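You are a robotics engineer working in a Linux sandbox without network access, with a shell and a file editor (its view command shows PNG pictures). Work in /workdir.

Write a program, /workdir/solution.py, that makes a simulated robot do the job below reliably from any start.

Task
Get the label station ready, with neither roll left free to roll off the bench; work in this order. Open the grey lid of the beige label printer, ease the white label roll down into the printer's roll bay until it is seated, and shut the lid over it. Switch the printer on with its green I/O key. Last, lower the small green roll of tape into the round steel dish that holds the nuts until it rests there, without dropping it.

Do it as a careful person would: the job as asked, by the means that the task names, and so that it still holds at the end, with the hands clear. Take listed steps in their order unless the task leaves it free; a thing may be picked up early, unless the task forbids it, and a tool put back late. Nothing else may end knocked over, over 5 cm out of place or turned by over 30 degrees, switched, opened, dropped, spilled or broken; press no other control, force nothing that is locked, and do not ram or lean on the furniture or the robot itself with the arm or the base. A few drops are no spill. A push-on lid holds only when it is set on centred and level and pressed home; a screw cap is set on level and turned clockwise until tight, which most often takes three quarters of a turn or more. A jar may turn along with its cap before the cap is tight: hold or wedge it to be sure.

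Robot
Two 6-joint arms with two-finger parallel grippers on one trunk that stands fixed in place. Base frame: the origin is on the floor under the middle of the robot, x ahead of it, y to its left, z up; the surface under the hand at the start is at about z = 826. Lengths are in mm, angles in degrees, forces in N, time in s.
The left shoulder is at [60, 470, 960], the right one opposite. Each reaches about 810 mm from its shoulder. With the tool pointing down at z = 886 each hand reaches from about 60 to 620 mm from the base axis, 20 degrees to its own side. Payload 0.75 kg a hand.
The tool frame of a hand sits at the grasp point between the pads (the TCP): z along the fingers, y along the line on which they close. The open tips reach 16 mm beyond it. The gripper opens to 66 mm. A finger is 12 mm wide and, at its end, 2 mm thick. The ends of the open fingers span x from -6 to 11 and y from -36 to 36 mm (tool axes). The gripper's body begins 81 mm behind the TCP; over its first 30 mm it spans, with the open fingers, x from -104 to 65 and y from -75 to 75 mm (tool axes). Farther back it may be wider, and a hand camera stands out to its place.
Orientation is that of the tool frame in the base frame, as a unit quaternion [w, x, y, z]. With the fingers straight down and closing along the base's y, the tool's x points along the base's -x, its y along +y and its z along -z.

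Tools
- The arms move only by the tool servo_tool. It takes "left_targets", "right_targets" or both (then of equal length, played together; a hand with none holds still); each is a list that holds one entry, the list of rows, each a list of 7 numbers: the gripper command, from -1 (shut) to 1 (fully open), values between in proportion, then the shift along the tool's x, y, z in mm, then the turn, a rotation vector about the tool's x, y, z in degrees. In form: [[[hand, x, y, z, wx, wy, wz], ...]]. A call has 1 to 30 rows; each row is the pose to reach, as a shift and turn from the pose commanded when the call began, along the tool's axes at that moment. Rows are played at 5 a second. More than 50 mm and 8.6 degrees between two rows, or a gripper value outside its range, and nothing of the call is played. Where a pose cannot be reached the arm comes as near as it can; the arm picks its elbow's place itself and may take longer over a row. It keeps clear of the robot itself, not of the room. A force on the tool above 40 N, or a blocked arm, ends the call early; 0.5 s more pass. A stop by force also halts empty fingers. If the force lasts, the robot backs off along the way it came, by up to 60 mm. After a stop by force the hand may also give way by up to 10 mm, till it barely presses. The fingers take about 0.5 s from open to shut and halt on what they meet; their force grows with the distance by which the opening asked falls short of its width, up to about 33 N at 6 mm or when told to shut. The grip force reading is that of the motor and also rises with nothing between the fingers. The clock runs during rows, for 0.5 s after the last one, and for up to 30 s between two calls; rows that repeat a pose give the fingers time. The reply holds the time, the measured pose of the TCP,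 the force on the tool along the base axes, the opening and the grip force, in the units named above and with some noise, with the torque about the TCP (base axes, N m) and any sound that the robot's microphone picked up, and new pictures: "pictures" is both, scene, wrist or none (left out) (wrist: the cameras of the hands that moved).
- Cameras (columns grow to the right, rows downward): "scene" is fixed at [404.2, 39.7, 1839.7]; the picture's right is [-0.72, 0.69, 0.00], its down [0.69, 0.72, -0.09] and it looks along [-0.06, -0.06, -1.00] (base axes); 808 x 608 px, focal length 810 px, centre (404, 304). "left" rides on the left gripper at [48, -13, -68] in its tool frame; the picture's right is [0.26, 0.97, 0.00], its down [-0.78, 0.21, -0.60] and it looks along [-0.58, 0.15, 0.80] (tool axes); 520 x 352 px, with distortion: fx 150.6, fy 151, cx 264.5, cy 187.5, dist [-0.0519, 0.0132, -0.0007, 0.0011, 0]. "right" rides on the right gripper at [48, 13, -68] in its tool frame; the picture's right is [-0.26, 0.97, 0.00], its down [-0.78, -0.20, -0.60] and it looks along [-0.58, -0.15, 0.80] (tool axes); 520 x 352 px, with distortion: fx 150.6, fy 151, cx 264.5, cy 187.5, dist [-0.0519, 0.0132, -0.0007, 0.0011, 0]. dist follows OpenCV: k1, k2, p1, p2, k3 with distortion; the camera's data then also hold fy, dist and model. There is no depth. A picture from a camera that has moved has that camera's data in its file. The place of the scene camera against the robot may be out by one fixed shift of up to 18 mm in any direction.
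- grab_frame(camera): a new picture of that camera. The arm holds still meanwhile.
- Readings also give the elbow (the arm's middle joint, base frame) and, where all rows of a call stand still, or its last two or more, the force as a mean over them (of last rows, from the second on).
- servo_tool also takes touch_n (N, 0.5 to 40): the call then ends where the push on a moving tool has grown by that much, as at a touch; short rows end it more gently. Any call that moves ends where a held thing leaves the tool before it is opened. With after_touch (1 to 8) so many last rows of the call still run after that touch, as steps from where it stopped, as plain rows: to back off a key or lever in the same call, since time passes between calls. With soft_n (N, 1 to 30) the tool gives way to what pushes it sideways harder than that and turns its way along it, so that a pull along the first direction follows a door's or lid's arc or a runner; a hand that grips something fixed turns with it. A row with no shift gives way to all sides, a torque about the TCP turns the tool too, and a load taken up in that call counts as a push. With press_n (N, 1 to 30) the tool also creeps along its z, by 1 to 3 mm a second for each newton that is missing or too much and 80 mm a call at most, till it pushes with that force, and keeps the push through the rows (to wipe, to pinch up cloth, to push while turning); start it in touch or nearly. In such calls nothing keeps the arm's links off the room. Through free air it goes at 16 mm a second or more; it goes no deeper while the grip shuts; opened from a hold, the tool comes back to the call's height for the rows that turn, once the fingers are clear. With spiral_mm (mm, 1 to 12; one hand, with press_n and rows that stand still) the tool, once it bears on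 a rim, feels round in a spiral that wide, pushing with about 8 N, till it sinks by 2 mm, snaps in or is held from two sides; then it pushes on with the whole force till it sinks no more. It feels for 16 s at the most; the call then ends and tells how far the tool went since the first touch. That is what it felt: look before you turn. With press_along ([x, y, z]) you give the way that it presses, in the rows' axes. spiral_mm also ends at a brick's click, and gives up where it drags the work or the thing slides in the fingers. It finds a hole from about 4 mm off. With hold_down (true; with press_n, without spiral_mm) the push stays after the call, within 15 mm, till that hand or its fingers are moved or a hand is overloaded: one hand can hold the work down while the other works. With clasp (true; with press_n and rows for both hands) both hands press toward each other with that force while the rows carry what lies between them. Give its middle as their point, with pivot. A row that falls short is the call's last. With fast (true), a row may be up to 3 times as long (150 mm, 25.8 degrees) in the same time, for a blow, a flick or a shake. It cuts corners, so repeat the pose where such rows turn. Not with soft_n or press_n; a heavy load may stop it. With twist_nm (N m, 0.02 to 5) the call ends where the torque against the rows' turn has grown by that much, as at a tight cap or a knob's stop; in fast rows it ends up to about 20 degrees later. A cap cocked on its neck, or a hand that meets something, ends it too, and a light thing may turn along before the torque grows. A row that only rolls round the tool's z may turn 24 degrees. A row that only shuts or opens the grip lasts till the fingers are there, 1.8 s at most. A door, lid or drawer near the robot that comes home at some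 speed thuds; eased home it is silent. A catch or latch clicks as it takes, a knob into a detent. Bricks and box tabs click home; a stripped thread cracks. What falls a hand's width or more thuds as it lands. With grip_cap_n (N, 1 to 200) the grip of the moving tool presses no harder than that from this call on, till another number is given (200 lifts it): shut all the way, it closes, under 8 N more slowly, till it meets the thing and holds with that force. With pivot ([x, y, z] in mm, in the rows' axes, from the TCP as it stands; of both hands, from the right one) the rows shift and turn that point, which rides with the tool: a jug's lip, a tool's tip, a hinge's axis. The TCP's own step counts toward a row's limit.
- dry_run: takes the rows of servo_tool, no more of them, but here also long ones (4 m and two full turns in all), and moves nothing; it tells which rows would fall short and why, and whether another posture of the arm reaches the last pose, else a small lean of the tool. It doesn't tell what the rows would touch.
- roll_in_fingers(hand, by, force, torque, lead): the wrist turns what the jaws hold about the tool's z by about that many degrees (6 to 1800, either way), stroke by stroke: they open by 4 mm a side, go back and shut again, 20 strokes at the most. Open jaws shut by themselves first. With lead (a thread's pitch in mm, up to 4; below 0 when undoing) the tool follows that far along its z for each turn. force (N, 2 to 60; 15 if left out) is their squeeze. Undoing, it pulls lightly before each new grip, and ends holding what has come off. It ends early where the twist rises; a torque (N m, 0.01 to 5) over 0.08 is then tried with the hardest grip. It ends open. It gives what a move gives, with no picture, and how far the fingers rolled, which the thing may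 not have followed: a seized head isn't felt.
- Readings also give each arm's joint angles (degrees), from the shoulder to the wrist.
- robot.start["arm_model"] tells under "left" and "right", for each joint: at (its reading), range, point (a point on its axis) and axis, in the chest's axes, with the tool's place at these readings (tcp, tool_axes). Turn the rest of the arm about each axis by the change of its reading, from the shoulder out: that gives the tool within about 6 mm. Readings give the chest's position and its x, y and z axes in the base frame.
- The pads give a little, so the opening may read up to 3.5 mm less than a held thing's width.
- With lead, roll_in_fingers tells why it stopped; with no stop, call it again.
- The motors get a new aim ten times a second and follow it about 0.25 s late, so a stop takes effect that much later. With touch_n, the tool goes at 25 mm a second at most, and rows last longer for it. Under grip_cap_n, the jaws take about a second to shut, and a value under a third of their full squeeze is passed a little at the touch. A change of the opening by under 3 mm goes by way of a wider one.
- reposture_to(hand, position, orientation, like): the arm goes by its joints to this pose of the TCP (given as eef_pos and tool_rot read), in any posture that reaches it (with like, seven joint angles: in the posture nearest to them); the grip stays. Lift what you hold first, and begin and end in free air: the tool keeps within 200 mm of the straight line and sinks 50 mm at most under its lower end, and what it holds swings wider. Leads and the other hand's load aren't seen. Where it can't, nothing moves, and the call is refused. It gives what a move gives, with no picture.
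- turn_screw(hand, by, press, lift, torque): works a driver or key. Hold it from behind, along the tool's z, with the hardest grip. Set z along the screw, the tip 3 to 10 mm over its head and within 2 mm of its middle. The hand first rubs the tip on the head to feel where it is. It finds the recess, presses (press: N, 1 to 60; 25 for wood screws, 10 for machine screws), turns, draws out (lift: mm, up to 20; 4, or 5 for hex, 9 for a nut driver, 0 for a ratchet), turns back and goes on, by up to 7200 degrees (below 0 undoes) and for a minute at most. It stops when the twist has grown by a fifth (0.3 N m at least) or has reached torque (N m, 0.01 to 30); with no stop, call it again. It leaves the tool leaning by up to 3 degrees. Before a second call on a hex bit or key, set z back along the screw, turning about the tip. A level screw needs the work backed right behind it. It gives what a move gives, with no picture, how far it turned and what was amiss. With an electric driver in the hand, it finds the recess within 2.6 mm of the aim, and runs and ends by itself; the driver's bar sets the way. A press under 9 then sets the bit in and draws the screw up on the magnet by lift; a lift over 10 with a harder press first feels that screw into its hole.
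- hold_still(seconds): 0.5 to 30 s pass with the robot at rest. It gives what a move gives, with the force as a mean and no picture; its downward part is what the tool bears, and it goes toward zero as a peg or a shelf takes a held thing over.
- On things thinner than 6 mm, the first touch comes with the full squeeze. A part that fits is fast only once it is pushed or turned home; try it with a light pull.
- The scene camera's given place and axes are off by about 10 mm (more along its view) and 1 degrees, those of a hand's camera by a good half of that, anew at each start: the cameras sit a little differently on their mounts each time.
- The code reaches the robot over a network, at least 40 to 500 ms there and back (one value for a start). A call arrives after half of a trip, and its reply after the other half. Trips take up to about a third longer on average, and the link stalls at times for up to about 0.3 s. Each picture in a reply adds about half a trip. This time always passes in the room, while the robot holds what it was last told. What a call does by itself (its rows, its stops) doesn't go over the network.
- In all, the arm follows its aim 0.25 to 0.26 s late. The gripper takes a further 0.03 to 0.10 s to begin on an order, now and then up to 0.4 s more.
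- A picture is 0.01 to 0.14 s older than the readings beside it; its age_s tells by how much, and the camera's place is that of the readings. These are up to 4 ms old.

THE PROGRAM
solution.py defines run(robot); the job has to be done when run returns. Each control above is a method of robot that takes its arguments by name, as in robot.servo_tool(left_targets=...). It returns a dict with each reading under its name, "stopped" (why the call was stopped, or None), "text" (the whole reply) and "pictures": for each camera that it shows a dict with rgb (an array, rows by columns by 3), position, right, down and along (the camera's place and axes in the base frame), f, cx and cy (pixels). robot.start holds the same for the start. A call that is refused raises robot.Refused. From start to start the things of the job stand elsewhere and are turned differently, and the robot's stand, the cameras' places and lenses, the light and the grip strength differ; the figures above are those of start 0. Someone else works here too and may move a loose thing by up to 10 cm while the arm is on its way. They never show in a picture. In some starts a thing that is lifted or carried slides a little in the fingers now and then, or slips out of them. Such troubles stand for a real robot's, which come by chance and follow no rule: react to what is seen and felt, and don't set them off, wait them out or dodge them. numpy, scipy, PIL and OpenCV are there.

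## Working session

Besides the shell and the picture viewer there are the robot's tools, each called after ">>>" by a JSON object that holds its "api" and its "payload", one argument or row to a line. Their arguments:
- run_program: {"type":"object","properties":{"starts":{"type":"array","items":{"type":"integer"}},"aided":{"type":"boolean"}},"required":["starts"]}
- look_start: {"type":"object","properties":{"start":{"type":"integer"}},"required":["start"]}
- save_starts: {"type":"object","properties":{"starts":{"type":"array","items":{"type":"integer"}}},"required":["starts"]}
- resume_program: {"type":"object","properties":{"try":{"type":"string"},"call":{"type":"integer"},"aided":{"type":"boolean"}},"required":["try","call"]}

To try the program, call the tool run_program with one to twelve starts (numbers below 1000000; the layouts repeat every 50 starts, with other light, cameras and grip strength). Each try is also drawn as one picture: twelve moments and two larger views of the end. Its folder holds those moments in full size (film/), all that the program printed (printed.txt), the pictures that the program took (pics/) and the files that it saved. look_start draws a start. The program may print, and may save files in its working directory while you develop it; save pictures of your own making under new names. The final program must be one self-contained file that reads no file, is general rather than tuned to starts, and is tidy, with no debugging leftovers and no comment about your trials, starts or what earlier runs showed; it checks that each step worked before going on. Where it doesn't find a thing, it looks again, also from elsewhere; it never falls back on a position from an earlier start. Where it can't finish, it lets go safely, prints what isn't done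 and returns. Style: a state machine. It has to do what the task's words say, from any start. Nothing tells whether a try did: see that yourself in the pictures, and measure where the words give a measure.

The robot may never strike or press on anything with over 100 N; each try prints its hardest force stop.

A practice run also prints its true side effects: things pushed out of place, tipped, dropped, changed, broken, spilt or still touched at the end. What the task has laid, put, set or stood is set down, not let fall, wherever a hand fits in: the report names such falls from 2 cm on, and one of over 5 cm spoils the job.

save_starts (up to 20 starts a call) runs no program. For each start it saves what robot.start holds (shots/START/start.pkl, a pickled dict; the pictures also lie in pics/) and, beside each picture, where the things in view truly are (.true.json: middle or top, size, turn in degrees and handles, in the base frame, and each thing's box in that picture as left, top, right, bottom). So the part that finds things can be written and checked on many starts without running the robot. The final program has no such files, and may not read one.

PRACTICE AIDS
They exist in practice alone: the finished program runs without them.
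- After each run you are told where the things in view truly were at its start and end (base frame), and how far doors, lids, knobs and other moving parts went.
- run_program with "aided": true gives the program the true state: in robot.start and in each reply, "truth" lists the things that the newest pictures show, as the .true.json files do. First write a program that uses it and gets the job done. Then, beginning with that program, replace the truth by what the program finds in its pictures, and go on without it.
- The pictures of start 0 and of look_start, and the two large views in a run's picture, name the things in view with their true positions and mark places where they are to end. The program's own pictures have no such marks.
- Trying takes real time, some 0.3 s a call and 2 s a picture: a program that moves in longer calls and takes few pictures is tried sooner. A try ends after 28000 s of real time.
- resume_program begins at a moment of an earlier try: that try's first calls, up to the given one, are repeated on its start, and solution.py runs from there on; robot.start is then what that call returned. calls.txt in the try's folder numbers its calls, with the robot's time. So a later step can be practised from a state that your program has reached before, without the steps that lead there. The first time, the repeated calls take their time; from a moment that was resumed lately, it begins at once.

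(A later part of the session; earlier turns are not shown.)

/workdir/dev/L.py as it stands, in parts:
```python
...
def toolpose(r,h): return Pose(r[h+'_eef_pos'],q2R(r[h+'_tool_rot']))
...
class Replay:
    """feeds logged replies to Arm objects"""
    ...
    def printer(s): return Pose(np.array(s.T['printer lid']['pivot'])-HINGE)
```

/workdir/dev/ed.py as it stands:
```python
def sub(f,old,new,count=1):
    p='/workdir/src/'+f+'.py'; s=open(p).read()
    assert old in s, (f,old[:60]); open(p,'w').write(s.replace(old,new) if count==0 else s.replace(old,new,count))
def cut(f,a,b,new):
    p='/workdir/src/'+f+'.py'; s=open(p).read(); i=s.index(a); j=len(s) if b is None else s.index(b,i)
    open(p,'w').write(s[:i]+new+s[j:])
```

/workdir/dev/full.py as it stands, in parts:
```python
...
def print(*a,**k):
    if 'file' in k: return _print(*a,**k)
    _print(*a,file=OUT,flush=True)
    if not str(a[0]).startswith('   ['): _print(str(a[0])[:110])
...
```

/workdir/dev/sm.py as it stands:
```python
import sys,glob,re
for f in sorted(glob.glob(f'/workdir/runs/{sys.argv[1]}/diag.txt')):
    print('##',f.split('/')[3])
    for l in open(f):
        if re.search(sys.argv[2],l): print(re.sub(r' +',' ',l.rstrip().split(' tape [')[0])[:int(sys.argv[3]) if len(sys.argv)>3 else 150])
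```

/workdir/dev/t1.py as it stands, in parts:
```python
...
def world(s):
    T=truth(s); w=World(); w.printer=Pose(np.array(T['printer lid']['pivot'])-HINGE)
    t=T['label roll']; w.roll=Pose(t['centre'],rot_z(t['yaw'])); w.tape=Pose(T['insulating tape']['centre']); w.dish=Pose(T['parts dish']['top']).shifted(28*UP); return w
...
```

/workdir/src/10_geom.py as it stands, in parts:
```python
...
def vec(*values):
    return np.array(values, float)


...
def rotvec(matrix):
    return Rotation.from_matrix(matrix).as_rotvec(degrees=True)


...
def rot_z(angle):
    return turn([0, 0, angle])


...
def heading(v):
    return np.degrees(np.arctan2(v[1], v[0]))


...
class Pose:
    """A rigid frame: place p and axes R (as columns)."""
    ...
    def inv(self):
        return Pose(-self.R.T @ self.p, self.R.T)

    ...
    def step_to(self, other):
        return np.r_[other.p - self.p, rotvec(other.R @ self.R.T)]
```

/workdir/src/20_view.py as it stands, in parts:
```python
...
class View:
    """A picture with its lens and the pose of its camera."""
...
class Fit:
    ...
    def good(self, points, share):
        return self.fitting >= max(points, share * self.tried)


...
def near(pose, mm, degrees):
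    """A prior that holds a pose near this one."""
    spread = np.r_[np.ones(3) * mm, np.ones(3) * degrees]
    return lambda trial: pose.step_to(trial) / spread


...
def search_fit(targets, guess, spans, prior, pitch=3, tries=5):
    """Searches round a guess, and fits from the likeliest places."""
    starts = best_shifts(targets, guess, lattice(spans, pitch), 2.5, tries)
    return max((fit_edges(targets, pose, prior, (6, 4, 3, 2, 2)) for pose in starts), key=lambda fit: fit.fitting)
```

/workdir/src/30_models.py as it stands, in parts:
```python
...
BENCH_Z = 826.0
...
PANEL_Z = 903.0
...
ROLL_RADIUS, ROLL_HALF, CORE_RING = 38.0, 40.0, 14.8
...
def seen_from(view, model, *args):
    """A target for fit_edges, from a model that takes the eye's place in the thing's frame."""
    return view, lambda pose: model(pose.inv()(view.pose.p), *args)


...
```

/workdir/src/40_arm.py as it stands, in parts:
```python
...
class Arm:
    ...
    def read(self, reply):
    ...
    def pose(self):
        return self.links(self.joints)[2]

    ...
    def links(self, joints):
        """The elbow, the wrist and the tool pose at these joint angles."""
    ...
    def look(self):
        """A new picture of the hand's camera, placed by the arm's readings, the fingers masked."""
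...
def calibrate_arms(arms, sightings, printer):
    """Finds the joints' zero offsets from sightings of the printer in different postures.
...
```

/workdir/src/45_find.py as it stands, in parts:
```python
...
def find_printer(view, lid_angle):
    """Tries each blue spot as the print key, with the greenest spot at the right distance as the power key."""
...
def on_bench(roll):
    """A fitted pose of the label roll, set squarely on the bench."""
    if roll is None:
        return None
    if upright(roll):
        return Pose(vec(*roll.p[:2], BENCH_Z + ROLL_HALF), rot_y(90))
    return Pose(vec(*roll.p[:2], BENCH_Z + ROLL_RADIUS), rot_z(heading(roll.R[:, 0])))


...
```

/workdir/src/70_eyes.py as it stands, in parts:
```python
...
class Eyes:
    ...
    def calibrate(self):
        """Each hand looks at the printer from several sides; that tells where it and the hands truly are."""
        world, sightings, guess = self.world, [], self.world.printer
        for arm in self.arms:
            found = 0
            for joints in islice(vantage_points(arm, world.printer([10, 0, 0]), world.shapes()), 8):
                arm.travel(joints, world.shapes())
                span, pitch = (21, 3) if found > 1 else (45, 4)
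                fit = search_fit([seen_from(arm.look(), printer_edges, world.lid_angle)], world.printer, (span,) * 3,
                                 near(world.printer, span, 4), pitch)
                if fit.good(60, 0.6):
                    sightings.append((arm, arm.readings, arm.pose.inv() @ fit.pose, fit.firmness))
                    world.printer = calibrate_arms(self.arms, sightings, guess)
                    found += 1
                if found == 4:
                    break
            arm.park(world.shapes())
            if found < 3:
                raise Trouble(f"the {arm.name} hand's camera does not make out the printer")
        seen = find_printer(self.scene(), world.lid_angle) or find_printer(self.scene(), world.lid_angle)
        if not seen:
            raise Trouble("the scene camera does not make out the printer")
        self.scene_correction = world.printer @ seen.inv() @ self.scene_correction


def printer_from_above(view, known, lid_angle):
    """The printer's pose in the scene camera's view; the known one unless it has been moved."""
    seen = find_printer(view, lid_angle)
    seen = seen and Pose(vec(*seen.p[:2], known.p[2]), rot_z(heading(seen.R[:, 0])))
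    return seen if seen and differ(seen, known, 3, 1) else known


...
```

>>> {"api": "run_program", "payload": {
  "starts": [2,10,11,14,16,17,18,19],
  "aided": true
}}

```text
start 2: the program ran to its end; ended at 302 s after 168 calls; force stops 0; side effects: none; picture: runs/020_start2/film.png
truly, at the start (base frame, mm): printer lid middle [457.0, 95.0, 928.0], turned to -0.0 degrees (shut 0.0, open 105.0); label roll middle [330.0, -30.0, 864.0], turned 100.0 degrees; printer power key middle [355.0, 135.0, 901.0], slid to -0.0 (shut 0.0, open 2.0); insulating tape middle [362.0, -269.0, 835.0], turned -33.0 degrees; parts dish top [490.0, -110.0, 840.0], turned -90.0 degrees; print key middle [355.0, 55.0, 901.0], slid to -0.0 (shut 0.0, open 2.0); label printer middle [417.0, 95.0, 864.0], turned -90.0 degrees; nut middle [460.0, -122.0, 844.0], turned 25.0 degrees; nut middle [488.0, -113.0, 844.0], turned 2.0 degrees; nut middle [482.0, -80.0, 844.0], turned -21.0 degrees; nut middle [494.0, -141.0, 844.0], turned -90.0 degrees; steel parts dish middle [490.0, -110.0, 847.0], turned -90.0 degrees; nut middle [516.0, -126.0, 844.0], turned -67.0 degrees; nut middle [520.0, -99.0, 844.0], turned -44.0 degrees; label printer plug middle [585.0, 263.0, 906.0], turned 0.0 degrees; label printer cord middle [559.0, 187.0, 836.0]
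truly, at the end (base frame, mm): printer lid middle [457.0, 95.0, 928.0], turned to -0.0 degrees (shut 0.0, open 105.0); printer's roll bay top [458.0, 95.0, 838.0], turned -90.0 degrees; printer power key middle [355.0, 135.0, 901.0], slid to -0.0 (shut 0.0, open 2.0); insulating tape middle [492.0, -109.0, 857.0], turned -35.0 degrees; parts dish top [490.0, -110.0, 840.0], turned -90.0 degrees; scale power key middle [322.0, -560.0, 869.0], slid to -0.0 (shut 0.0, open 2.0); tare key middle [322.0, -600.0, 869.0], slid to -0.0 (shut 0.0, open 2.0); parts scale middle [425.0, -485.0, 863.0], turned -90.0 degrees
truly, parts that move: printer lid turns from 0 (shut) to 105 (open) degrees: -0 at the start, -0 to 94.2 on the way, -0 at the end; printer power key slides from 0 (shut) to 2 (open) mm: -0 at the start, -0 to 1.5 on the way, -0 at the end; print key slides from 0 (shut) to 2 (open) mm: -0 at the start, -0 to -0 on the way, -0 at the end; scale power key slides from 0 (shut) to 2 (open) mm: -0 at the start, -0 to -0 on the way, -0 at the end; tare key slides from 0 (shut) to 2 (open) mm: -0 at the start, -0 to -0 on the way, -0 at the end; scanner trigger slides from 0 (shut) to 4 (open) mm: -0 at the start, -0 to -0 on the way, -0 at the end; left bench drawer slides from 0 (shut) to 360 (open) mm: 0 at the start, 0 to 0 on the way, 0 at the end
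The label station is ready.
find_station open_lid fetch_roll lay_roll fetch_roll seat_roll check_bay shut_lid switch_on fetch_tape set_tape cpu 43

start 10: the program ran to its end; ended at 248 s after 134 calls; force stops 0; side effects: none; picture: runs/020_start10/film.png
truly, at the start (base frame, mm): printer lid middle [507.0, 95.0, 928.0], turned to -0.0 degrees (shut 0.0, open 105.0); label roll middle [350.0, -60.0, 864.0], turned -14.0 degrees; printer power key middle [405.0, 135.0, 901.0], slid to -0.0 (shut 0.0, open 2.0); insulating tape middle [361.0, -260.0, 835.0], turned -103.0 degrees; parts dish top [540.0, -110.0, 840.0], turned -90.0 degrees; print key middle [405.0, 55.0, 901.0], slid to -0.0 (shut 0.0, open 2.0); label printer middle [467.0, 95.0, 864.0], turned -90.0 degrees; nut middle [510.0, -122.0, 844.0], turned 25.0 degrees; nut middle [532.0, -80.0, 844.0], turned -21.0 degrees; nut middle [538.0, -113.0, 844.0], turned 2.0 degrees; nut middle [544.0, -141.0, 844.0], turned -90.0 degrees; steel parts dish middle [540.0, -110.0, 847.0], turned -90.0 degrees; nut middle [566.0, -126.0, 844.0], turned -67.0 degrees; nut middle [570.0, -99.0, 844.0], turned -44.0 degrees
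truly, at the end (base frame, mm): printer lid middle [507.0, 95.0, 928.0], turned to -0.0 degrees (shut 0.0, open 105.0); printer's roll bay top [508.0, 95.0, 838.0], turned -90.0 degrees; printer power key middle [405.0, 135.0, 901.0], slid to -0.0 (shut 0.0, open 2.0); insulating tape middle [540.0, -110.0, 857.0], turned -103.0 degrees; parts dish top [540.0, -110.0, 840.0], turned -90.0 degrees; scale power key middle [372.0, -560.0, 869.0], slid to -0.0 (shut 0.0, open 2.0); tare key middle [372.0, -600.0, 869.0], slid to -0.0 (shut 0.0, open 2.0); parts scale middle [475.0, -485.0, 863.0], turned -90.0 degrees
truly, parts that move: printer lid turns from 0 (shut) to 105 (open) degrees: -0 at the start, -0 to 93.8 on the way, -0 at the end; printer power key slides from 0 (shut) to 2 (open) mm: -0 at the start, -0 to 1.5 on the way, -0 at the end; print key slides from 0 (shut) to 2 (open) mm: -0 at the start, -0 to -0 on the way, -0 at the end; scale power key slides from 0 (shut) to 2 (open) mm: -0 at the start, -0 to -0 on the way, -0 at the end; tare key slides from 0 (shut) to 2 (open) mm: -0 at the start, -0 to -0 on the way, -0 at the end; left bench drawer slides from 0 (shut) to 360 (open) mm: 0 at the start, 0 to 0 on the way, 0 at the end; scanner trigger slides from 0 (shut) to 4 (open) mm: -0 at the start, -0 to -0 on the way, -0 at the end; right bench drawer slides from 0 (shut) to 360 (open) mm: 0 at the start, 0 to 0 on the way, 0 at the end
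The label station is ready.
find_station open_lid fetch_roll seat_roll check_bay shut_lid switch_on fetch_tape set_tape cpu 38

start 11: the program ran to its end; ended at 292 s after 157 calls; force stops 0; side effects: none; picture: runs/020_start11/film.png
truly, at the start (base frame, mm): printer lid middle [507.0, 95.0, 928.0], turned to -0.0 degrees (shut 0.0, open 105.0); label roll middle [391.0, -76.0, 864.0], turned 13.0 degrees; printer power key middle [405.0, 135.0, 901.0], slid to -0.0 (shut 0.0, open 2.0); insulating tape middle [362.0, -229.0, 835.0], turned 107.0 degrees; parts dish top [540.0, -110.0, 840.0], turned -90.0 degrees; print key middle [405.0, 55.0, 901.0], slid to -0.0 (shut 0.0, open 2.0); label printer middle [467.0, 95.0, 864.0], turned -90.0 degrees; nut middle [510.0, -122.0, 844.0], turned 25.0 degrees; nut middle [532.0, -80.0, 844.0], turned -21.0 degrees; nut middle [538.0, -113.0, 844.0], turned 2.0 degrees; nut middle [544.0, -141.0, 844.0], turned -90.0 degrees; steel parts dish middle [540.0, -110.0, 847.0], turned -90.0 degrees; nut middle [566.0, -126.0, 844.0], turned -67.0 degrees; nut middle [570.0, -99.0, 844.0], turned -44.0 degrees
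truly, at the end (base frame, mm): printer lid middle [507.0, 95.0, 928.0], turned to -0.0 degrees (shut 0.0, open 105.0); printer power key middle [405.0, 135.0, 901.0], slid to -0.0 (shut 0.0, open 2.0); insulating tape middle [544.0, -111.0, 857.0], turned 99.0 degrees; parts dish top [540.0, -110.0, 840.0], turned -90.0 degrees; scale power key middle [372.0, -560.0, 869.0], slid to -0.0 (shut 0.0, open 2.0); tare key middle [372.0, -600.0, 869.0], slid to -0.0 (shut 0.0, open 2.0); parts scale middle [475.0, -485.0, 863.0], turned -90.0 degrees
truly, parts that move: printer lid turns from 0 (shut) to 105 (open) degrees: -0 at the start, -0 to 94.3 on the way, -0 at the end; printer power key slides from 0 (shut) to 2 (open) mm: -0 at the start, -0 to 1.5 on the way, -0 at the end; print key slides from 0 (shut) to 2 (open) mm: -0 at the start, -0 to -0 on the way, -0 at the end; scale power key slides from 0 (shut) to 2 (open) mm: -0 at the start, -0 to -0 on the way, -0 at the end; tare key slides from 0 (shut) to 2 (open) mm: -0 at the start, -0 to -0 on the way, -0 at the end; scanner trigger slides from 0 (shut) to 4 (open) mm: -0 at the start, -0 to -0 on the way, -0 at the end; left bench drawer slides from 0 (shut) to 360 (open) mm: 0 at the start, 0 to 0 on the way, 0 at the end
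The label station is ready.
find_station open_lid fetch_roll lay_roll fetch_roll seat_roll check_bay shut_lid switch_on fetch_tape set_tape cpu 42

start 14: the program ran to its end; ended at 311 s after 165 calls; force stops 0; side effects: none; picture: runs/020_start14/film.png
truly, at the start (base frame, mm): printer lid middle [457.0, 95.0, 928.0], turned to -0.0 degrees (shut 0.0, open 105.0); label roll middle [304.0, -169.0, 864.0], turned 43.0 degrees; printer power key middle [355.0, 135.0, 901.0], slid to -0.0 (shut 0.0, open 2.0); insulating tape middle [419.0, -260.0, 835.0], turned -136.0 degrees; parts dish top [490.0, -110.0, 840.0], turned -90.0 degrees; print key middle [355.0, 55.0, 901.0], slid to -0.0 (shut 0.0, open 2.0); label printer middle [417.0, 95.0, 864.0], turned -90.0 degrees; nut middle [460.0, -122.0, 844.0], turned 25.0 degrees; nut middle [494.0, -141.0, 844.0], turned -90.0 degrees; nut middle [488.0, -113.0, 844.0], turned 2.0 degrees; nut middle [482.0, -80.0, 844.0], turned -21.0 degrees; steel parts dish middle [490.0, -110.0, 847.0], turned -90.0 degrees; nut middle [516.0, -126.0, 844.0], turned -67.0 degrees; nut middle [520.0, -99.0, 844.0], turned -44.0 degrees; label printer plug middle [585.0, 263.0, 906.0], turned 0.0 degrees; barcode scanner middle [638.0, -40.0, 922.0], turned -90.0 degrees
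truly, at the end (base frame, mm): printer lid middle [457.0, 95.0, 928.0], turned to -0.0 degrees (shut 0.0, open 105.0); printer's roll bay top [458.0, 95.0, 838.0], turned -90.0 degrees; printer power key middle [355.0, 135.0, 901.0], slid to -0.0 (shut 0.0, open 2.0); insulating tape middle [492.0, -108.0, 857.0], turned -121.0 degrees; parts dish top [490.0, -110.0, 840.0], turned -90.0 degrees; scale power key middle [322.0, -560.0, 869.0], slid to -0.0 (shut 0.0, open 2.0); tare key middle [322.0, -600.0, 869.0], slid to -0.0 (shut 0.0, open 2.0); parts scale middle [425.0, -485.0, 863.0], turned -90.0 degrees
truly, parts that move: printer lid turns from 0 (shut) to 105 (open) degrees: -0 at the start, -0 to 92.6 on the way, -0 at the end; printer power key slides from 0 (shut) to 2 (open) mm: -0 at the start, -0 to 1.5 on the way, -0 at the end; print key slides from 0 (shut) to 2 (open) mm: -0 at the start, -0 to -0 on the way, -0 at the end; scale power key slides from 0 (shut) to 2 (open) mm: -0 at the start, -0 to -0 on the way, -0 at the end; tare key slides from 0 (shut) to 2 (open) mm: -0 at the start, -0 to -0 on the way, -0 at the end; scanner trigger slides from 0 (shut) to 4 (open) mm: -0 at the start, -0 to -0 on the way, -0 at the end; left bench drawer slides from 0 (shut) to 360 (open) mm: 0 at the start, 0 to 0 on the way, 0 at the end
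The label station is ready.
find_station open_lid fetch_roll lay_roll fetch_roll seat_roll check_bay shut_lid switch_on fetch_tape set_tape cpu 43

start 16: the program ran to its end; ended at 322 s after 159 calls; force stops 0; side effects: none; picture: runs/020_start16/film.png
truly, at the start (base frame, mm): printer lid middle [507.0, 145.0, 928.0], turned to -0.0 degrees (shut 0.0, open 105.0); label roll middle [339.0, -29.0, 864.0], turned 95.0 degrees; printer's roll bay top [508.0, 145.0, 838.0], turned -90.0 degrees; printer power key middle [405.0, 185.0, 901.0], slid to -0.0 (shut 0.0, open 2.0); insulating tape middle [413.0, -180.0, 835.0], turned -106.0 degrees; parts dish top [540.0, -60.0, 840.0], turned -90.0 degrees; scale power key middle [372.0, -510.0, 869.0], slid to -0.0 (shut 0.0, open 2.0); print key middle [405.0, 105.0, 901.0], slid to -0.0 (shut 0.0, open 2.0); tare key middle [372.0, -550.0, 869.0], slid to -0.0 (shut 0.0, open 2.0); parts scale middle [475.0, -435.0, 863.0], turned -90.0 degrees; label printer middle [467.0, 145.0, 864.0], turned -90.0 degrees
truly, at the end (base frame, mm): printer lid middle [507.0, 145.0, 928.0], turned to -0.0 degrees (shut 0.0, open 105.0); printer's roll bay top [508.0, 145.0, 838.0], turned -90.0 degrees; printer power key middle [405.0, 185.0, 901.0], slid to -0.0 (shut 0.0, open 2.0); insulating tape middle [542.0, -58.0, 857.0], turned -110.0 degrees; parts dish top [540.0, -60.0, 840.0], turned -90.0 degrees; scale power key middle [372.0, -510.0, 869.0], slid to -0.0 (shut 0.0, open 2.0); tare key middle [372.0, -550.0, 869.0], slid to -0.0 (shut 0.0, open 2.0); parts scale middle [475.0, -435.0, 863.0], turned -90.0 degrees
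truly, parts that move: printer lid turns from 0 (shut) to 105 (open) degrees: -0 at the start, -0 to 92.3 on the way, -0 at the end; printer power key slides from 0 (shut) to 2 (open) mm: -0 at the start, -0 to 1.5 on the way, -0 at the end; scale power key slides from 0 (shut) to 2 (open) mm: -0 at the start, -0 to -0 on the way, -0 at the end; print key slides from 0 (shut) to 2 (open) mm: -0 at the start, -0 to -0 on the way, -0 at the end; tare key slides from 0 (shut) to 2 (open) mm: -0 at the start, -0 to -0 on the way, -0 at the end; scanner trigger slides from 0 (shut) to 4 (open) mm: -0 at the start, -0 to -0 on the way, -0 at the end; left bench drawer slides from 0 (shut) to 360 (open) mm: 0 at the start, 0 to 0 on the way, 0 at the end
The label station is ready.
find_station open_lid fetch_roll lay_roll fetch_roll seat_roll check_bay shut_lid switch_on fetch_tape set_tape cpu 43

start 17: the program ran to its end; ended at 326 s after 153 calls; force stops 0; side effects: none; picture: runs/020_start17/film.png
truly, at the start (base frame, mm): printer lid middle [407.0, 95.0, 928.0], turned to -0.0 degrees (shut 0.0, open 105.0); label roll middle [236.0, -65.0, 864.0], turned -85.0 degrees; printer power key middle [305.0, 135.0, 901.0], slid to -0.0 (shut 0.0, open 2.0); insulating tape middle [261.0, -179.0, 835.0], turned 167.0 degrees; parts dish top [440.0, -110.0, 840.0], turned -90.0 degrees; print key middle [305.0, 55.0, 901.0], slid to -0.0 (shut 0.0, open 2.0); label printer middle [367.0, 95.0, 864.0], turned -90.0 degrees; nut middle [410.0, -122.0, 844.0], turned 25.0 degrees; nut middle [432.0, -80.0, 844.0], turned -21.0 degrees; nut middle [438.0, -113.0, 844.0], turned 2.0 degrees; nut middle [444.0, -141.0, 844.0], turned -90.0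 degrees; steel parts dish middle [440.0, -110.0, 847.0], turned -90.0 degrees; nut middle [466.0, -126.0, 844.0], turned -67.0 degrees; nut middle [470.0, -99.0, 844.0], turned -44.0 degrees; label printer plug middle [535.0, 263.0, 906.0], turned 0.0 degrees; barcode scanner middle [588.0, -40.0, 922.0], turned -90.0 degrees
truly, at the end (base frame, mm): printer lid middle [407.0, 95.0, 928.0], turned to -0.0 degrees (shut 0.0, open 105.0); printer power key middle [305.0, 135.0, 901.0], slid to -0.0 (shut 0.0, open 2.0); insulating tape middle [440.0, -110.0, 857.0], turned 165.0 degrees; parts dish top [440.0, -110.0, 840.0], turned -90.0 degrees; scale power key middle [272.0, -560.0, 869.0], slid to -0.0 (shut 0.0, open 2.0); tare key middle [272.0, -600.0, 869.0], slid to -0.0 (shut 0.0, open 2.0); parts scale middle [375.0, -485.0, 863.0], turned -90.0 degrees
truly, parts that move: printer lid turns from 0 (shut) to 105 (open) degrees: -0 at the start, -0 to 93.8 on the way, -0 at the end; printer power key slides from 0 (shut) to 2 (open) mm: -0 at the start, -0 to 1.5 on the way, -0 at the end; print key slides from 0 (shut) to 2 (open) mm: -0 at the start, -0 to -0 on the way, -0 at the end; scale power key slides from 0 (shut) to 2 (open) mm: -0 at the start, -0 to -0 on the way, -0 at the end; tare key slides from 0 (shut) to 2 (open) mm: -0 at the start, -0 to -0 on the way, -0 at the end; scanner trigger slides from 0 (shut) to 4 (open) mm: -0 at the start, -0 to -0 on the way, -0 at the end; left bench drawer slides from 0 (shut) to 360 (open) mm: 0 at the start, 0 to 0 on the way, 0 at the end
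The label station is ready.
find_station open_lid fetch_roll lay_roll fetch_roll seat_roll check_bay shut_lid switch_on fetch_tape set_tape cpu 43

start 18: the program ran to its end; ended at 296 s after 139 calls; force stops 0; side effects: none; picture: runs/020_start18/film.png
truly, at the start (base frame, mm): printer lid middle [457.0, 45.0, 928.0], turned to -0.0 degrees (shut 0.0, open 105.0); label roll middle [285.0, -162.0, 864.0], turned -177.0 degrees; printer power key middle [355.0, 85.0, 901.0], slid to -0.0 (shut 0.0, open 2.0); insulating tape middle [527.0, -322.0, 835.0], turned -1.0 degrees; parts dish top [490.0, -160.0, 840.0], turned -90.0 degrees; print key middle [355.0, 5.0, 901.0], slid to -0.0 (shut 0.0, open 2.0); nut middle [460.0, -172.0, 844.0], turned 25.0 degrees; nut middle [488.0, -163.0, 844.0], turned 2.0 degrees; nut middle [494.0, -191.0, 844.0], turned -90.0 degrees; nut middle [482.0, -130.0, 844.0], turned -21.0 degrees; steel parts dish middle [490.0, -160.0, 847.0], turned -90.0 degrees; nut middle [516.0, -176.0, 844.0], turned -67.0 degrees; nut middle [520.0, -149.0, 844.0], turned -44.0 degrees; label printer middle [417.0, 45.0, 864.0], turned -90.0 degrees; barcode scanner middle [638.0, -90.0, 922.0], turned -90.0 degrees
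truly, at the end (base frame, mm): printer lid middle [457.0, 45.0, 928.0], turned to -0.0 degrees (shut 0.0, open 105.0); printer's roll bay top [457.0, 45.0, 838.0], turned -90.0 degrees; printer power key middle [355.0, 85.0, 901.0], slid to -0.0 (shut 0.0, open 2.0); insulating tape middle [493.0, -161.0, 857.0], turned -14.0 degrees; parts dish top [490.0, -160.0, 840.0], turned -90.0 degrees; scale power key middle [322.0, -610.0, 869.0], slid to -0.0 (shut 0.0, open 2.0); tare key middle [322.0, -650.0, 869.0], slid to -0.0 (shut 0.0, open 2.0); parts scale middle [425.0, -535.0, 863.0], turned -90.0 degrees
truly, parts that move: printer lid turns from 0 (shut) to 105 (open) degrees: -0 at the start, -0 to 92.7 on the way, -0 at the end; printer power key slides from 0 (shut) to 2 (open) mm: -0 at the start, -0 to 1.5 on the way, -0 at the end; print key slides from 0 (shut) to 2 (open) mm: -0 at the start, -0 to -0 on the way, -0 at the end; scale power key slides from 0 (shut) to 2 (open) mm: -0 at the start, -0 to -0 on the way, -0 at the end; tare key slides from 0 (shut) to 2 (open) mm: -0 at the start, -0 to -0 on the way, -0 at the end; scanner trigger slides from 0 (shut) to 4 (open) mm: -0 at the start, -0 to -0 on the way, -0 at the end; left bench drawer slides from 0 (shut) to 360 (open) mm: 0 at the start, 0 to 0 on the way, 0 at the end
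The label station is ready.
find_station open_lid fetch_roll lay_roll fetch_roll seat_roll check_bay shut_lid switch_on fetch_tape set_tape cpu 42

start 19: the program ran to its end; ended at 328 s after 155 calls; force stops 0; side effects: none; picture: runs/020_start19/film.png
truly, at the start (base frame, mm): printer lid middle [507.0, 95.0, 928.0], turned to -0.0 degrees (shut 0.0, open 105.0); label roll middle [353.0, -167.0, 864.0], turned -69.0 degrees; printer power key middle [405.0, 135.0, 901.0], slid to -0.0 (shut 0.0, open 2.0); insulating tape middle [445.0, -282.0, 835.0], turned -156.0 degrees; parts dish top [540.0, -110.0, 840.0], turned -90.0 degrees; print key middle [405.0, 55.0, 901.0], slid to -0.0 (shut 0.0, open 2.0); label printer middle [467.0, 95.0, 864.0], turned -90.0 degrees; nut middle [510.0, -122.0, 844.0], turned 25.0 degrees; nut middle [544.0, -141.0, 844.0], turned -90.0 degrees; nut middle [538.0, -113.0, 844.0], turned 2.0 degrees; nut middle [532.0, -80.0, 844.0], turned -21.0 degrees; steel parts dish middle [540.0, -110.0, 847.0], turned -90.0 degrees; nut middle [566.0, -126.0, 844.0], turned -67.0 degrees; nut middle [570.0, -99.0, 844.0], turned -44.0 degrees
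truly, at the end (base frame, mm): printer lid middle [507.0, 95.0, 928.0], turned to -0.0 degrees (shut 0.0, open 105.0); printer's roll bay top [508.0, 95.0, 838.0], turned -90.0 degrees; printer power key middle [405.0, 135.0, 901.0], slid to -0.0 (shut 0.0, open 2.0); insulating tape middle [541.0, -108.0, 857.0], turned -112.0 degrees; parts dish top [540.0, -110.0, 840.0], turned -90.0 degrees; scale power key middle [372.0, -560.0, 869.0], slid to -0.0 (shut 0.0, open 2.0); tare key middle [372.0, -600.0, 869.0], slid to -0.0 (shut 0.0, open 2.0); parts scale middle [475.0, -485.0, 863.0], turned -90.0 degrees
truly, parts that move: printer lid turns from 0 (shut) to 105 (open) degrees: -0 at the start, -0 to 94.5 on the way, -0 at the end; printer power key slides from 0 (shut) to 2 (open) mm: -0 at the start, -0 to 1.5 on the way, -0 at the end; print key slides from 0 (shut) to 2 (open) mm: -0 at the start, -0 to -0 on the way, -0 at the end; scale power key slides from 0 (shut) to 2 (open) mm: -0 at the start, -0 to -0 on the way, -0 at the end; tare key slides from 0 (shut) to 2 (open) mm: -0 at the start, -0 to -0 on the way, -0 at the end; left bench drawer slides from 0 (shut) to 360 (open) mm: 0 at the start, 0 to 0 on the way, 0 at the end; scanner trigger slides from 0 (shut) to 4 (open) mm: -0 at the start, -0 to -0 on the way, -0 at the end; right bench drawer slides from 0 (shut) to 360 (open) mm: 0 at the start, 0 to 0 on the way, 0 at the end
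The label station is ready.
find_station open_lid fetch_roll lay_roll fetch_roll seat_roll check_bay shut_lid switch_on fetch_tape set_tape cpu 43
```

```bash
cd /workdir; python3 dev/sm.py '020_*' 'held|pinch|in bay|stopped|: the|not where' 125
```

```text
## 020_start10
 pinch left az -14 dip 20 [ 88.7 31.1 88.3 -79. 67.4 24.5]
 [59] t122 stopped in row 10 (left hand): the held thing left the tool; the commanded pose is now the measured one
 held 70/71 change [ 1.1 -1.7 1.9 2.2 0.8 0. ] err [-2.2 -4.1 -9.2] yaw 0.0 tilt 20.7/26 gap 27.8
 held 60/71 change [-0.1 -0.1 0.4 -0.2 0. -0. ] err [-0. -5.4 -9.1] yaw -0.7 tilt 12.9/19 gap 27.8
 in bay 123/137 [ 93.1 0.6 -27. ] [ 0.4 57.3 -0.4] lid 92.6 roll [ 93. 0. -27.] yaw -90.0 tilt 11
 held 42/47 change [ 1.2 -0.7 2.2 -0.2 1.5 0.1] err [-6.1 -5.1 -5.5] gap 13.9
 held 43/47 change [-0.2 -0.1 0. 0. -0.6 0. ] err [-3.9 -6. -8.2] gap 13.9
## 020_start11
 pinch right az 13 dip 20 [ 80.4 11. 122. -89.9 59.9 38.8]
 held 69/72 change [ 1.2 -0.9 2.5 2.5 1.3 -0.1] err [-0.2 -0.9 3.4] yaw -0.2 tilt 18.2/19 gap 28.6
 held 70/71 change [ 0.1 0.1 -0.1 -0.2 0.1 -0. ] err [-1. 0. 2.3] yaw -0.0 tilt 20.3/21 gap 28.6
 pinch left az -14 dip 20 [ 84. 34.6 82. -79.5 64.2 20.7]
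 held 72/73 change [ 0.5 0.6 0.2 -1.8 0.1 -0. ] err [2.8 0.6 2.7] yaw 0.3 tilt 18.8/20 gap 28.7
 held 70/73 change [ 0. -1. 0. 1.4 0.3 -0. ] err [1. 0.9 3.4] yaw 0.6 tilt 14.3/15 gap 28.3
 in bay 126/141 [ 96.5 1. -26.6] [-0.4 57.3 -0.2] lid 92.6 roll [ 96. 0. -27.] yaw -90.0 tilt 6
 held 39/43 change [ 1.5 -0.4 -2.5 1. -2. -0.1] err [ 0.1 -0.7 2.9] gap 14.2
 held 41/44 change [-0. -0.1 0.3 -0.2 -0.5 0.1] err [ 0.7 -1.1 3.6] gap 14.1
## 020_start14
 pinch right az 43 dip 25 [ 70.4 -30.9 161. -115. 27.5 40.1]
 held 67/68 change [ 0.7 0.3 -0.2 0.1 1.4 -0. ] err [ 1.3 1.7 -1.4] yaw 0.5 tilt 25.4/26 gap 28.3
 held 67/67 change [ 0.3 0. -0.2 -0.3 0.3 0. ] err [ 2.1 2.7 -0.6] yaw 0.5 tilt 20.4/21 gap 28.3
 pinch left az -31 dip 20 [ 87.2 31.1 88.3 -87. 51.4 22.2]
 held 70/70 change [ 0.8 -0.2 0.2 -0.4 0.6 -0. ] err [ 0.6 0.8 -3.5] yaw 0.5 tilt 20.5/21 gap 28.3
 held 61/71 change [-0.1 -0.4 0.2 0.4 0.1 -0. ] err [ 0.8 2.6 -4.1] yaw 0.2 tilt 13.0/14 gap 28.1
 in bay 164/208 [ 94.9 -2.7 -27.3] [-0.6 57.2 -3.6] lid 92.1 roll [ 94. 0. -27.] yaw -90.0 tilt 4
 held 41/41 change [ 0.2 -1.6 0.2 0.1 0.7 -0. ] err [ 2.9 1.7 -1.1] gap 13.5
 held 38/40 change [-0.2 0.1 0.1 0.3 0.1 -0.1] err [ 2.3 1.8 -2.6] gap 13.5
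## 020_start16
 pinch right az 95 dip 20 [ 27.3 11.8 120.8 -90.6 -60.3 -38.4]
 held 68/73 change [0.7 0.2 1. 0.4 0.3 0. ] err [1. 1.7 0.4] yaw 0.2 tilt 20.0/21 gap 28.5
 held 71/71 change [ 0.1 0.2 -0.2 -0.5 -0. 0. ] err [-2. 2.3 0.8] yaw 1.0 tilt 20.4/21 gap 28.2
 pinch left az -1 dip 20 [ 85.9 39. 74. -73.2 77.9 20.2]
 held 68/71 change [ 0.3 1.8 0.1 -3.6 0.3 -0. ] err [-0.1 3.3 -1.6] yaw 0.6 tilt 17.1/21 gap 29.5
 held 64/71 change [ 0.1 -2.1 0. 3.4 0.3 -0. ] err [-2.9 5.1 -0.6] yaw 0.4 tilt 16.9/20 gap 28.4
 in bay 123/139 [ 90.8 -0.3 -27. ] [ 0.2 57.3 -0.7] lid 91.7 roll [ 90. 0. -27.] yaw -90.0 tilt 19
 held 40/46 change [ 1.9 -1.2 -1.5 0.5 -1. -0.3] err [1.1 2.7 1. ] gap 15.3
 held 43/46 change [-0.1 -0.1 0.2 -0.1 0.1 0.1] err [-0.6 3. 0.9] gap 15.2
## 020_start17
 pinch right az 95 dip 35 [ 38. -9.3 136.5 -105.3 -45.4 -20.2]
 held 73/73 change [ 3.2 -3. 5.3 6.3 4.1 -0. ] err [-0.5 -1.4 -2.5] yaw 0.2 tilt 29.2/31 gap 29.3
 held 73/73 change [-0.2 0.5 -0.1 -0.8 -0.3 0. ] err [ 0.1 -1.1 -1.4] yaw 0.2 tilt 20.7/25 gap 28.5
 pinch left az 0 dip 20 [ 94. 38.6 74.6 -70.1 85.7 23.2]
 held 70/70 change [ 0.9 2.8 0.4 -5.8 1.3 -0. ] err [ 0.3 -0. -2.3] yaw -0.5 tilt 14.3/17 gap 30.1
 held 65/71 change [-0. -2.5 -0.1 4.4 0.3 -0.1] err [ 0.7 0.6 -2.8] yaw -0.6 tilt 17.3/19 gap 28.5
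 in bay 195/210 [ 91.9 -2.4 -27.8] [ 0.5 57.2 -2.8] lid 93.8 roll [ 91. -1. -27.] yaw 90.0 tilt 11
 held 44/47 change [ 0.8 -1.2 0.3 0.2 0.9 0. ] err [-1. -0.7 -0.7] gap 13.5
 held 44/47 change [-0. -0. 0.1 0.1 -0.1 -0. ] err [-1.5 -0.5 -0.5] gap 13.4
## 020_start18
 pinch right az 4 dip 20 [101.1 5.5 130. -70.6 80.9 45.3]
 held 70/72 change [-0.5 -1. 0.3 2.7 -1. 0. ] err [-0.7 1. 0.8] yaw -0.5 tilt 17.4/19 gap 28.6
 held 69/73 change [ 0.6 0.8 -0.4 -1.8 0.6 -0. ] err [-1.1 1.6 1.2] yaw 0.3 tilt 22.0/23 gap 28.2
 pinch left az -30 dip 20 [ 85.2 36.4 78.7 -83.9 51.1 16.6]
 held 70/70 change [ 0. 0.2 3.4 -0.9 -0.6 0. ] err [-0.9 1.3 3.7] yaw -0.7 tilt 19.7/20 gap 27.9
 held 64/70 change [-0.1 -0.2 0.3 0. 0. -0. ] err [-0.3 1.9 2.7] yaw -0.5 tilt 12.4/14 gap 27.9
 in bay 126/141 [ 93.3 0.6 -27. ] [ 0.8 57.3 -0.3] lid 92.3 roll [ 93. 0. -27.] yaw 89.0 tilt 4
 held 47/49 change [ 1.7 -0.8 -1.6 1.2 -1.1 0.5] err [0.7 1.2 0.7] gap 15.2
 held 47/49 change [ 0.3 -0. -0.3 -2.6 -0. -3.2] err [0.4 0.7 2.3] gap 15.1
## 020_start19
 pinch right az 111 dip 45 [ 14. 10.2 106.6 46.3 76. 156. ]
 held 71/71 change [ 0.8 -0.1 2. 0.9 0.4 0. ] err [-3. -2.1 0.8] yaw 0.1 tilt 44.4/45 gap 28.2
 held 72/72 change [-0.1 0.2 0. -0.2 -0.1 0. ] err [-3.2 -2.5 1.4] yaw 0.0 tilt 30.0/31 gap 28.1
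 pinch left az -45 dip 20 [ 73.5 25.4 98.3 -111.2 28.8 34.4]
 held 71/73 change [ 0.2 -0.1 1. -0.3 -0.3 0. ] err [-4.4 -1.2 2. ] yaw -0.2 tilt 20.0/20 gap 28.3
 held 68/72 change [-0. -0.4 0.2 0.6 0. -0. ] err [-1.8 -1.8 0.9] yaw -0.5 tilt 13.1/14 gap 27.9
 in bay 131/146 [ 95.8 -0.6 -27. ] [ 1. 57.3 -0.2] lid 93.2 roll [ 95. -1. -27.] yaw -91.0 tilt 4
 held 45/47 change [ 0.7 -0.8 -0.9 0.1 0.5 0.5] err [-3.7 -2.2 1.3] gap 14.1
 held 42/46 change [-0.1 -0. 0.1 -0.1 -0.1 0.1] err [-3. -2.2 1.5] gap 14.1
## 020_start2
 pinch right az 100 dip 20 [ 27.4 12.9 119. 85.9 63.9 142.2]
 held 65/70 change [ 1.7 0.1 -0.3 0.2 2. 0. ] err [-8.4 2.2 0.7] yaw 1.1 tilt 20.2/21 gap 28.4
 held 69/70 change [-0.1 0.2 -0. -0.2 -0.1 0. ] err [-6.7 2.3 1.1] yaw 1.0 tilt 30.5/31 gap 28.4
 pinch left az -47 dip 20 [ 80.3 16.1 113.9 -115.6 34.5 42.7]
 held 71/71 change [ 0.5 -0. -0.6 -0.5 0.5 0. ] err [-5.2 2.6 -0.5] yaw 0.3 tilt 20.2/21 gap 28.3
 held 63/71 change [ 0.1 -0.6 0.1 0.7 0.3 0. ] err [-7.5 2.7 0.5] yaw 0.4 tilt 13.7/15 gap 28.0
 in bay 180/202 [ 95.9 0. -26.9] [-0.7 57.3 -0.1] lid 92.9 roll [ 96. 0. -27.] yaw 91.0 tilt 4
 held 42/43 change [ 0.6 -1.5 -1.8 1. 1. -0.2] err [-4.8 2.4 0.5] gap 13.3
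 held 41/43 change [ 0. -0.1 0. 0.4 -0.1 -0.1] err [-5.6 3.8 1.5] gap 13.3
```

```bash
cd /workdir; cat > dev/t26.py <<'E'
exec(open('dev/L.py').read())
import re
for s in (2,10,11,14,16,17,18,19):
    run=f'020_start{s}'; R=Replay(run)
    for i,n,kw,r in R:
        if n=='grab_frame' and kw['camera']=='scene':
            p=find_printer(View(r['pictures']['scene']),0); break
    print(s,R.printer().step_to(p),[l.split('err')[1].strip() for l in open(f'runs/{run}/diag.txt') if 'printer_near' in l][0])
E
python3 dev/t26.py
```

```text
2 [  8.9  -12.74   8.88   0.11   0.16  -1.02] [-7.6  2.3 -3.6  0.  -0.   0. ]
10 [-22.02  -4.18 -10.45   0.25   0.86   0.44] [-0.7 -6.1 -9.2  0.1  0.7 -0.6]
11 [ -7.81 -10.24  13.61  -0.18   0.09   1.14] [ 2.2 -0.3  1.9 -0.2 -0.2  0.3]
14 [ 2.47  0.64 -4.25 -0.1  -0.17  0.62] [ 0.4 -0.7 -3.  -0.1 -0.2 -0.1]
16 [ 35.91 -13.71  -1.64   0.43  -0.48  -0.01] [-1.8  1.6 -1.   0.2 -0.5  0.4]
17 [  5.54 -23.69  27.95  -0.1    0.66   0.33] [ 1.  -2.  -2.5 -0.2  0.3 -0.8]
18 [  7.22 -10.62  33.79  -0.56  -0.06  -0.47] [ 0.  -0.9  3.2 -0.8 -0.2 -0.1]
19 [  2.63 -14.91   4.23  -0.55   0.21   0.55] [-2.1 -4.1 -0.3 -0.9  0.1 -0.6]
```

```bash
cd /workdir; cat > dev/t27.py <<'E'
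exec(open('dev/L.py').read())
from multiprocessing import Pool
def f(run):
    R=Replay(run); S=[]; arms=list(R.arms.values()); guess=None; cur=None
    for i,n,kw,r in R:
        if n!='grab_frame': continue
        if kw['camera']=='scene':
            if guess is not None and len(S)>4: break
            guess=cur=guess or find_printer(View(r['pictures']['scene']),0); flat=Pose(vec(*guess.p[:2],PANEL_Z),rot_z(heading(guess.R[:,0]))); cur=flat; continue
        arm=R.arms[kw['camera']]; found=sum(s[0] is arm for s in S)
        span, pitch = (21, 3) if found > 1 else (45, 4)
        fit=search_fit([seen_from(arm.look(), printer_edges, 0)], cur, (span,) * 3, near(cur, span, 4), pitch)
        if fit.good(60,.6):
            S.append((arm, arm.readings, arm.pose.inv() @ fit.pose, fit.firmness)); cur=calibrate_arms(arms,S,flat)
    a=calibrate_arms(arms,S,guess); b=calibrate_arms(arms,S,flat)
    res=np.array([b.step_to(arm.links(q+arm.offsets)[2]@seen) for arm,q,seen,_ in S])
    return f'{run} {len(S)} old {R.printer().step_to(a).round(1)} new {R.printer().step_to(b).round(1)} rms {np.sqrt((res**2).mean(0)).round(1)} off {arms[0].offsets.round(1)}'
for o in Pool(2).map(f,[d.split('/')[1] for d in sorted(glob.glob('runs/020_*')+glob.glob('runs/018_*'))]): print(o)
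E
time python3 dev/t27.py
```

```text
018_start1 8 old [-0.5 -1.1 -1.5  0.5 -0.2 -0.1] new [-1.  -1.8 -0.9  0.   0.   0.1] rms [0.7 0.7 0.7 0.6 0.6 0.5] off [ 0.6  0.1  0.  -0.6 -0.7  0.2]
018_start12 8 old [ 1.6 -1.   2.7  0.4  0.3 -0.4] new [ 1.4 -1.4 -0.2  0.   0.  -0.1] rms [0.5 0.9 0.8 0.7 1.  0.6] off [ 1.   0.4 -0.3 -1.4 -1.1 -0.5]
018_start2 8 old [-7.   2.8 -1.1  0.1  0.2  0.1] new [-6.4  2.7 -1.8  0.   0.   0.1] rms [0.4 0.7 1.3 0.7 0.5 0.5] off [-1.2 -0.1  0.2  2.1  2.5  1. ]
018_start3 8 old [ 4.5 -3.9  2.7  0.1 -0.2 -1. ] new [ 3.7 -3.9 -0.4  0.   0.  -1. ] rms [0.5 0.7 0.5 0.6 0.4 0.5] off [ 0.8 -0.   0.2 -0.1 -2.9  0. ]
018_start4 8 old [ 1.8  2.6  1.1  0.3 -0.3  0.1] new [ 0.5  1.9 -1.1  0.   0.   0.1] rms [0.7 0.7 0.5 0.5 0.4 0.3] off [ 0.4  0.2  0.2 -1.7 -0.3 -2.2]
018_start5 8 old [ 3.1  3.8 -2.2  0.5  0.4  0. ] new [ 3.6  3.4 -0.6  0.   0.   0.3] rms [0.4 1.  0.9 0.6 0.9 0.5] off [ 0.2  0.1  0.1 -1.8 -0.7 -4.9]
018_start6 8 old [-4.7  2.5 -3.9  0.3  0.7  0.9] new [-3.3  3.  -0.3  0.   0.   1.2] rms [0.2 0.6 0.6 0.6 0.2 0.4] off [ 0.6  0.3 -0.2 -2.4  1.4 -1.1]
018_start8 8 old [ 1.6  2.4  1.   0.7 -0.5  0. ] new [-0.3  1.1 -0.7  0.   0.   0.2] rms [0.5 0.9 0.9 0.6 0.5 0.3] off [ 0.1  0.1 -0.  -1.   0.4 -2.8]
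020_start10 8 old [-1.4 -4.7 -9.3  0.3  0.9 -0.5] new [ 1.4 -4.5 -1.3  0.   0.  -0.2] rms [0.5 1.1 0.8 0.7 0.8 0.2] off [-1.  -0.   0.1  3.4 -1.  -1.5]
020_start11 7 old [ 2.   0.8  2.6 -0.2  0.1  0.5] new [ 1.9  1.  -0.6  0.   0.   0.5] rms [0.4 1.2 1.5 0.6 0.5 0.3] off [-1.  -0.2 -0.   2.2  0.  -0.1]
020_start14 8 old [ 1.1  2.3 -3.6 -0.1 -0.2  0.2] new [ 0.6  2.2 -1.1  0.   0.   0.2] rms [0.2 1.1 1.2 0.7 0.4 0.2] off [-0.2  0.   0.4 -0.5 -0.   1. ]
020_start16 8 old [-1.8  4.1 -1.2  0.4 -0.5  0.7] new [-1.9  3.  -0.6  0.   0.   0.8] rms [0.6 0.7 0.7 0.5 0.6 0.5] off [-0.5  0.  -0.1 -0.1  1.4 -1.1]
020_start17 8 old [ 0.4 -0.5 -3.9 -0.1  0.7 -0.4] new [ 2.3 -0.2 -2.8  0.   0.  -0.4] rms [0.9 1.1 0.9 0.8 0.7 0.4] off [ 0.1  0.5  0.  -0.2 -0.8 -2.4]
020_start18 8 old [ 0.7  1.6  1.8 -0.6 -0.1  0.4] new [ 0.3  2.  -1.   0.   0.   0.2] rms [0.6 1.2 0.7 0.6 0.5 0.4] off [ 0.9  0.1  0.3 -2.8 -0.7 -0.3]
020_start19 8 old [-2.1 -1.7  1.5 -0.6  0.2 -0.3] new [-1.6 -0.9 -0.5  0.   0.  -0.4] rms [0.4 0.9 1.  0.7 0.7 0.4] off [ 0.8  0.2  0.1 -1.8 -0.1  2.3]
020_start2 8 old [-7.5  2.4 -0.7  0.1  0.2  0.2] new [-7.   2.3 -1.7  0.   0.   0.2] rms [0.4 0.8 1.4 0.8 0.5 0.4] off [-1.1 -0.1  0.2  2.1  2.4  1.1]
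real	0m59.150s
user	1m55.200s
sys	0m1.374s
```

```bash
cd /workdir; python3 - <<'E'
exec(open('dev/ed.py').read())
sub('70_eyes','''        world, sightings, guess = self.world, [], self.world.printer
''','''        world, sightings = self.world, []
        world.printer = guess = levelled(world.printer, PANEL_Z)
''')
sub('70_eyes','seen and Pose(vec(*seen.p[:2], known.p[2]), rot_z(heading(seen.R[:, 0])))','seen and levelled(seen, known.p[2])')
sub('45_find','''    return Pose(vec(*roll.p[:2], BENCH_Z + ROLL_RADIUS), rot_z(heading(roll.R[:, 0])))''','''    return levelled(roll, BENCH_Z + ROLL_RADIUS)''')
sub('10_geom','''        return np.r_[other.p - self.p, rotvec(other.R @ self.R.T)]
''','''        return np.r_[other.p - self.p, rotvec(other.R @ self.R.T)]


def levelled(pose, z):
    return Pose(vec(*pose.p[:2], z), rot_z(heading(pose.R[:, 0])))
''')
import re,glob
for f in sorted(glob.glob('runs/02*/diag.txt')+glob.glob('runs/018*/diag.txt')):
    st=None; o=[]
    for l in open(f):
        if l.startswith('=='): st=l.split()[1]
        if st in('shut_lid','open_lid') and l.startswith('  lid'): o.append(st[0]+':'+'/'.join(l.split()[1:3]+l.split()[4:]))
        if 'click' in l: o.append('click@'+st)
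        if l.startswith('  lit'): o.append('lit'+l.split()[2])
    print(f.split('/')[1],*o)
E
```

```text
018_start1 o:0.0/0.59/-0.0 s:91.0/0.41/91.4 click@shut_lid lit0 lit0 click@switch_on lit298 lit299
018_start12 o:0.0/0.66/-0.0 s:91.0/0.46/91.1 click@shut_lid lit0 lit0 click@switch_on lit307 lit306
018_start2 o:0.0/0.68/-0.0 s:91.0/0.45/92.2 click@shut_lid lit0 lit0 click@switch_on lit361 lit361
018_start3 o:0.0/0.59/-0.0 s:93.0/0.5/93.0 click@shut_lid lit0 lit0 click@switch_on lit286 lit286
018_start4 o:0.0/0.64/-0.0 s:94.0/0.42/92.7 click@shut_lid lit0 lit0 click@switch_on lit411 lit413
018_start5 o:0.0/0.66/-0.0 s:92.0/0.46/92.1 click@shut_lid lit0 lit0 click@switch_on lit172 lit174
018_start6 o:0.0/0.55/-0.0 s:91.0/0.43/92.7 click@shut_lid lit0 lit0 click@switch_on lit325 lit325
018_start8 o:0.0/0.65/-0.0 s:92.0/0.38/92.3 click@shut_lid lit0 lit0 click@switch_on lit273 lit273
020_start10 o:0.0/0.69/-0.0 s:92.0/0.41/92.6 click@shut_lid lit0 lit0 click@switch_on lit387 lit386
020_start11 o:0.0/0.69/-0.0 s:90.0/0.44/92.6 click@shut_lid lit0 lit0 click@switch_on lit156 lit155
020_start14 o:0.0/0.72/-0.0 s:92.0/0.44/92.1 click@shut_lid lit0 lit0 click@switch_on lit331 lit332
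020_start16 o:0.0/0.67/-0.0 s:91.0/0.54/91.7 click@shut_lid lit0 lit0 click@switch_on lit421 lit421
020_start17 o:0.0/0.66/-0.0 s:93.0/0.54/93.8 click@shut_lid lit0 lit0 click@switch_on lit234 lit230
020_start18 o:0.0/0.68/-0.0 s:89.0/0.41/92.3 click@shut_lid lit0 lit0 click@switch_on lit192 lit191
020_start19 o:0.0/0.66/-0.0 s:91.0/0.45/93.2 click@shut_lid lit0 lit0 click@switch_on lit397 lit398
020_start2 o:0.0/0.67/-0.0 s:91.0/0.43/92.9 click@shut_lid lit0 lit0 click@switch_on lit361 lit361
```

```bash
cd /workdir; cat > dev/t28.py <<'E'
exec(open('dev/L.py').read())
# relative motion of a held thing in the tool frame (truth), per carry
for f in sorted(glob.glob(sys.argv[1]+'/log.pkl')):
    L=pickle.load(open(f,'rb')); out=[]
    for h in('left','right'):
        cur=[]
        for i,(n,kw,r) in enumerate(L):
            if h+'_eef_pos' not in r: continue
            T={k['name']:k for k in r.get('truth') or []}
            g,F=r[h+'_finger_gap'],r[h+'_finger_force']
            name='label roll' if 25<g<32 else 'insulating tape'
            if F>15 and 9<g<32 and name in T:
                p=toolpose(r,h).inv()(T[name]['centre'])
                if np.linalg.norm(p)<70: cur.append(np.r_[p,g,F]); continue
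            if len(cur)>3:
                c=np.array(cur)[1:]; out.append(f"{h[0]}{len(c)} d{np.ptp(c[:,:3],axis=0).max():.0f} F{c[:,4].min():.0f}-{c[:,4].max():.0f}")
            cur=[]
    print(f.split('/')[1],' | '.join(out))
E
python3 dev/t28.py 'runs/0[12][089]_*'
```

```text
010_start0 
010_start11 
010_start3 
018_start1 l11 d4 F23-24 | r5 d6 F26-26 | r5 d2 F26-28
018_start12 l10 d10 F24-27 | r6 d2 F28-30
018_start2 l12 d14 F28-30 | r4 d2 F28-29 | r4 d2 F31-32 | r10 d1 F33-34
018_start3 l12 d18 F25-31 | r4 d6 F28-30 | r9 d2 F32-32
018_start4 l10 d7 F18-19 | r10 d2 F20-22
018_start5 l12 d7 F27-33 | r4 d6 F32-32 | r7 d3 F32-34
018_start6 l14 d20 F28-31 | r8 d2 F32-33
018_start8 l9 d4 F26-31 | r7 d1 F32-34
019_start10 r4 d1 F31-32
019_start11 l12 d10 F30-31 | r10 d1 F32-33
019_start13 l13 d15 F24-25 | r10 d1 F25-25
019_start14 l13 d3 F28-29 | r4 d3 F28-29 | r4 d1 F28-28 | r5 d1 F30-30
019_start15 l12 d27 F22-23 | r5 d4 F22-22 | r5 d1 F24-24
019_start2 l12 d14 F33-34 | r4 d3 F30-30
019_start7 l12 d11 F22-27 | r4 d1 F25-26 | r5 d1 F27-27
019_start9 l12 d13 F27-33 | r4 d4 F28-30 | r9 d1 F33-34
020_start10 l10 d23 F32-34 | r8 d1 F32-34
020_start11 l10 d11 F26-33 | r5 d4 F27-33 | r10 d1 F32-34
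020_start14 l11 d6 F28-30 | r4 d3 F27-27 | r8 d1 F30-30
020_start16 l10 d12 F21-26 | r9 d3 F20-25 | r7 d1 F24-26
020_start17 l11 d4 F27-32 | r7 d10 F29-30 | r5 d1 F32-33
020_start18 l10 d14 F32-33 | r4 d2 F28-30 | r5 d1 F33-33
020_start19 l11 d8 F30-32 | r4 d4 F26-32 | r6 d3 F32-33
020_start2 l9 d14 F27-28 | r4 d4 F27-28 | r10 d1 F33-33
```

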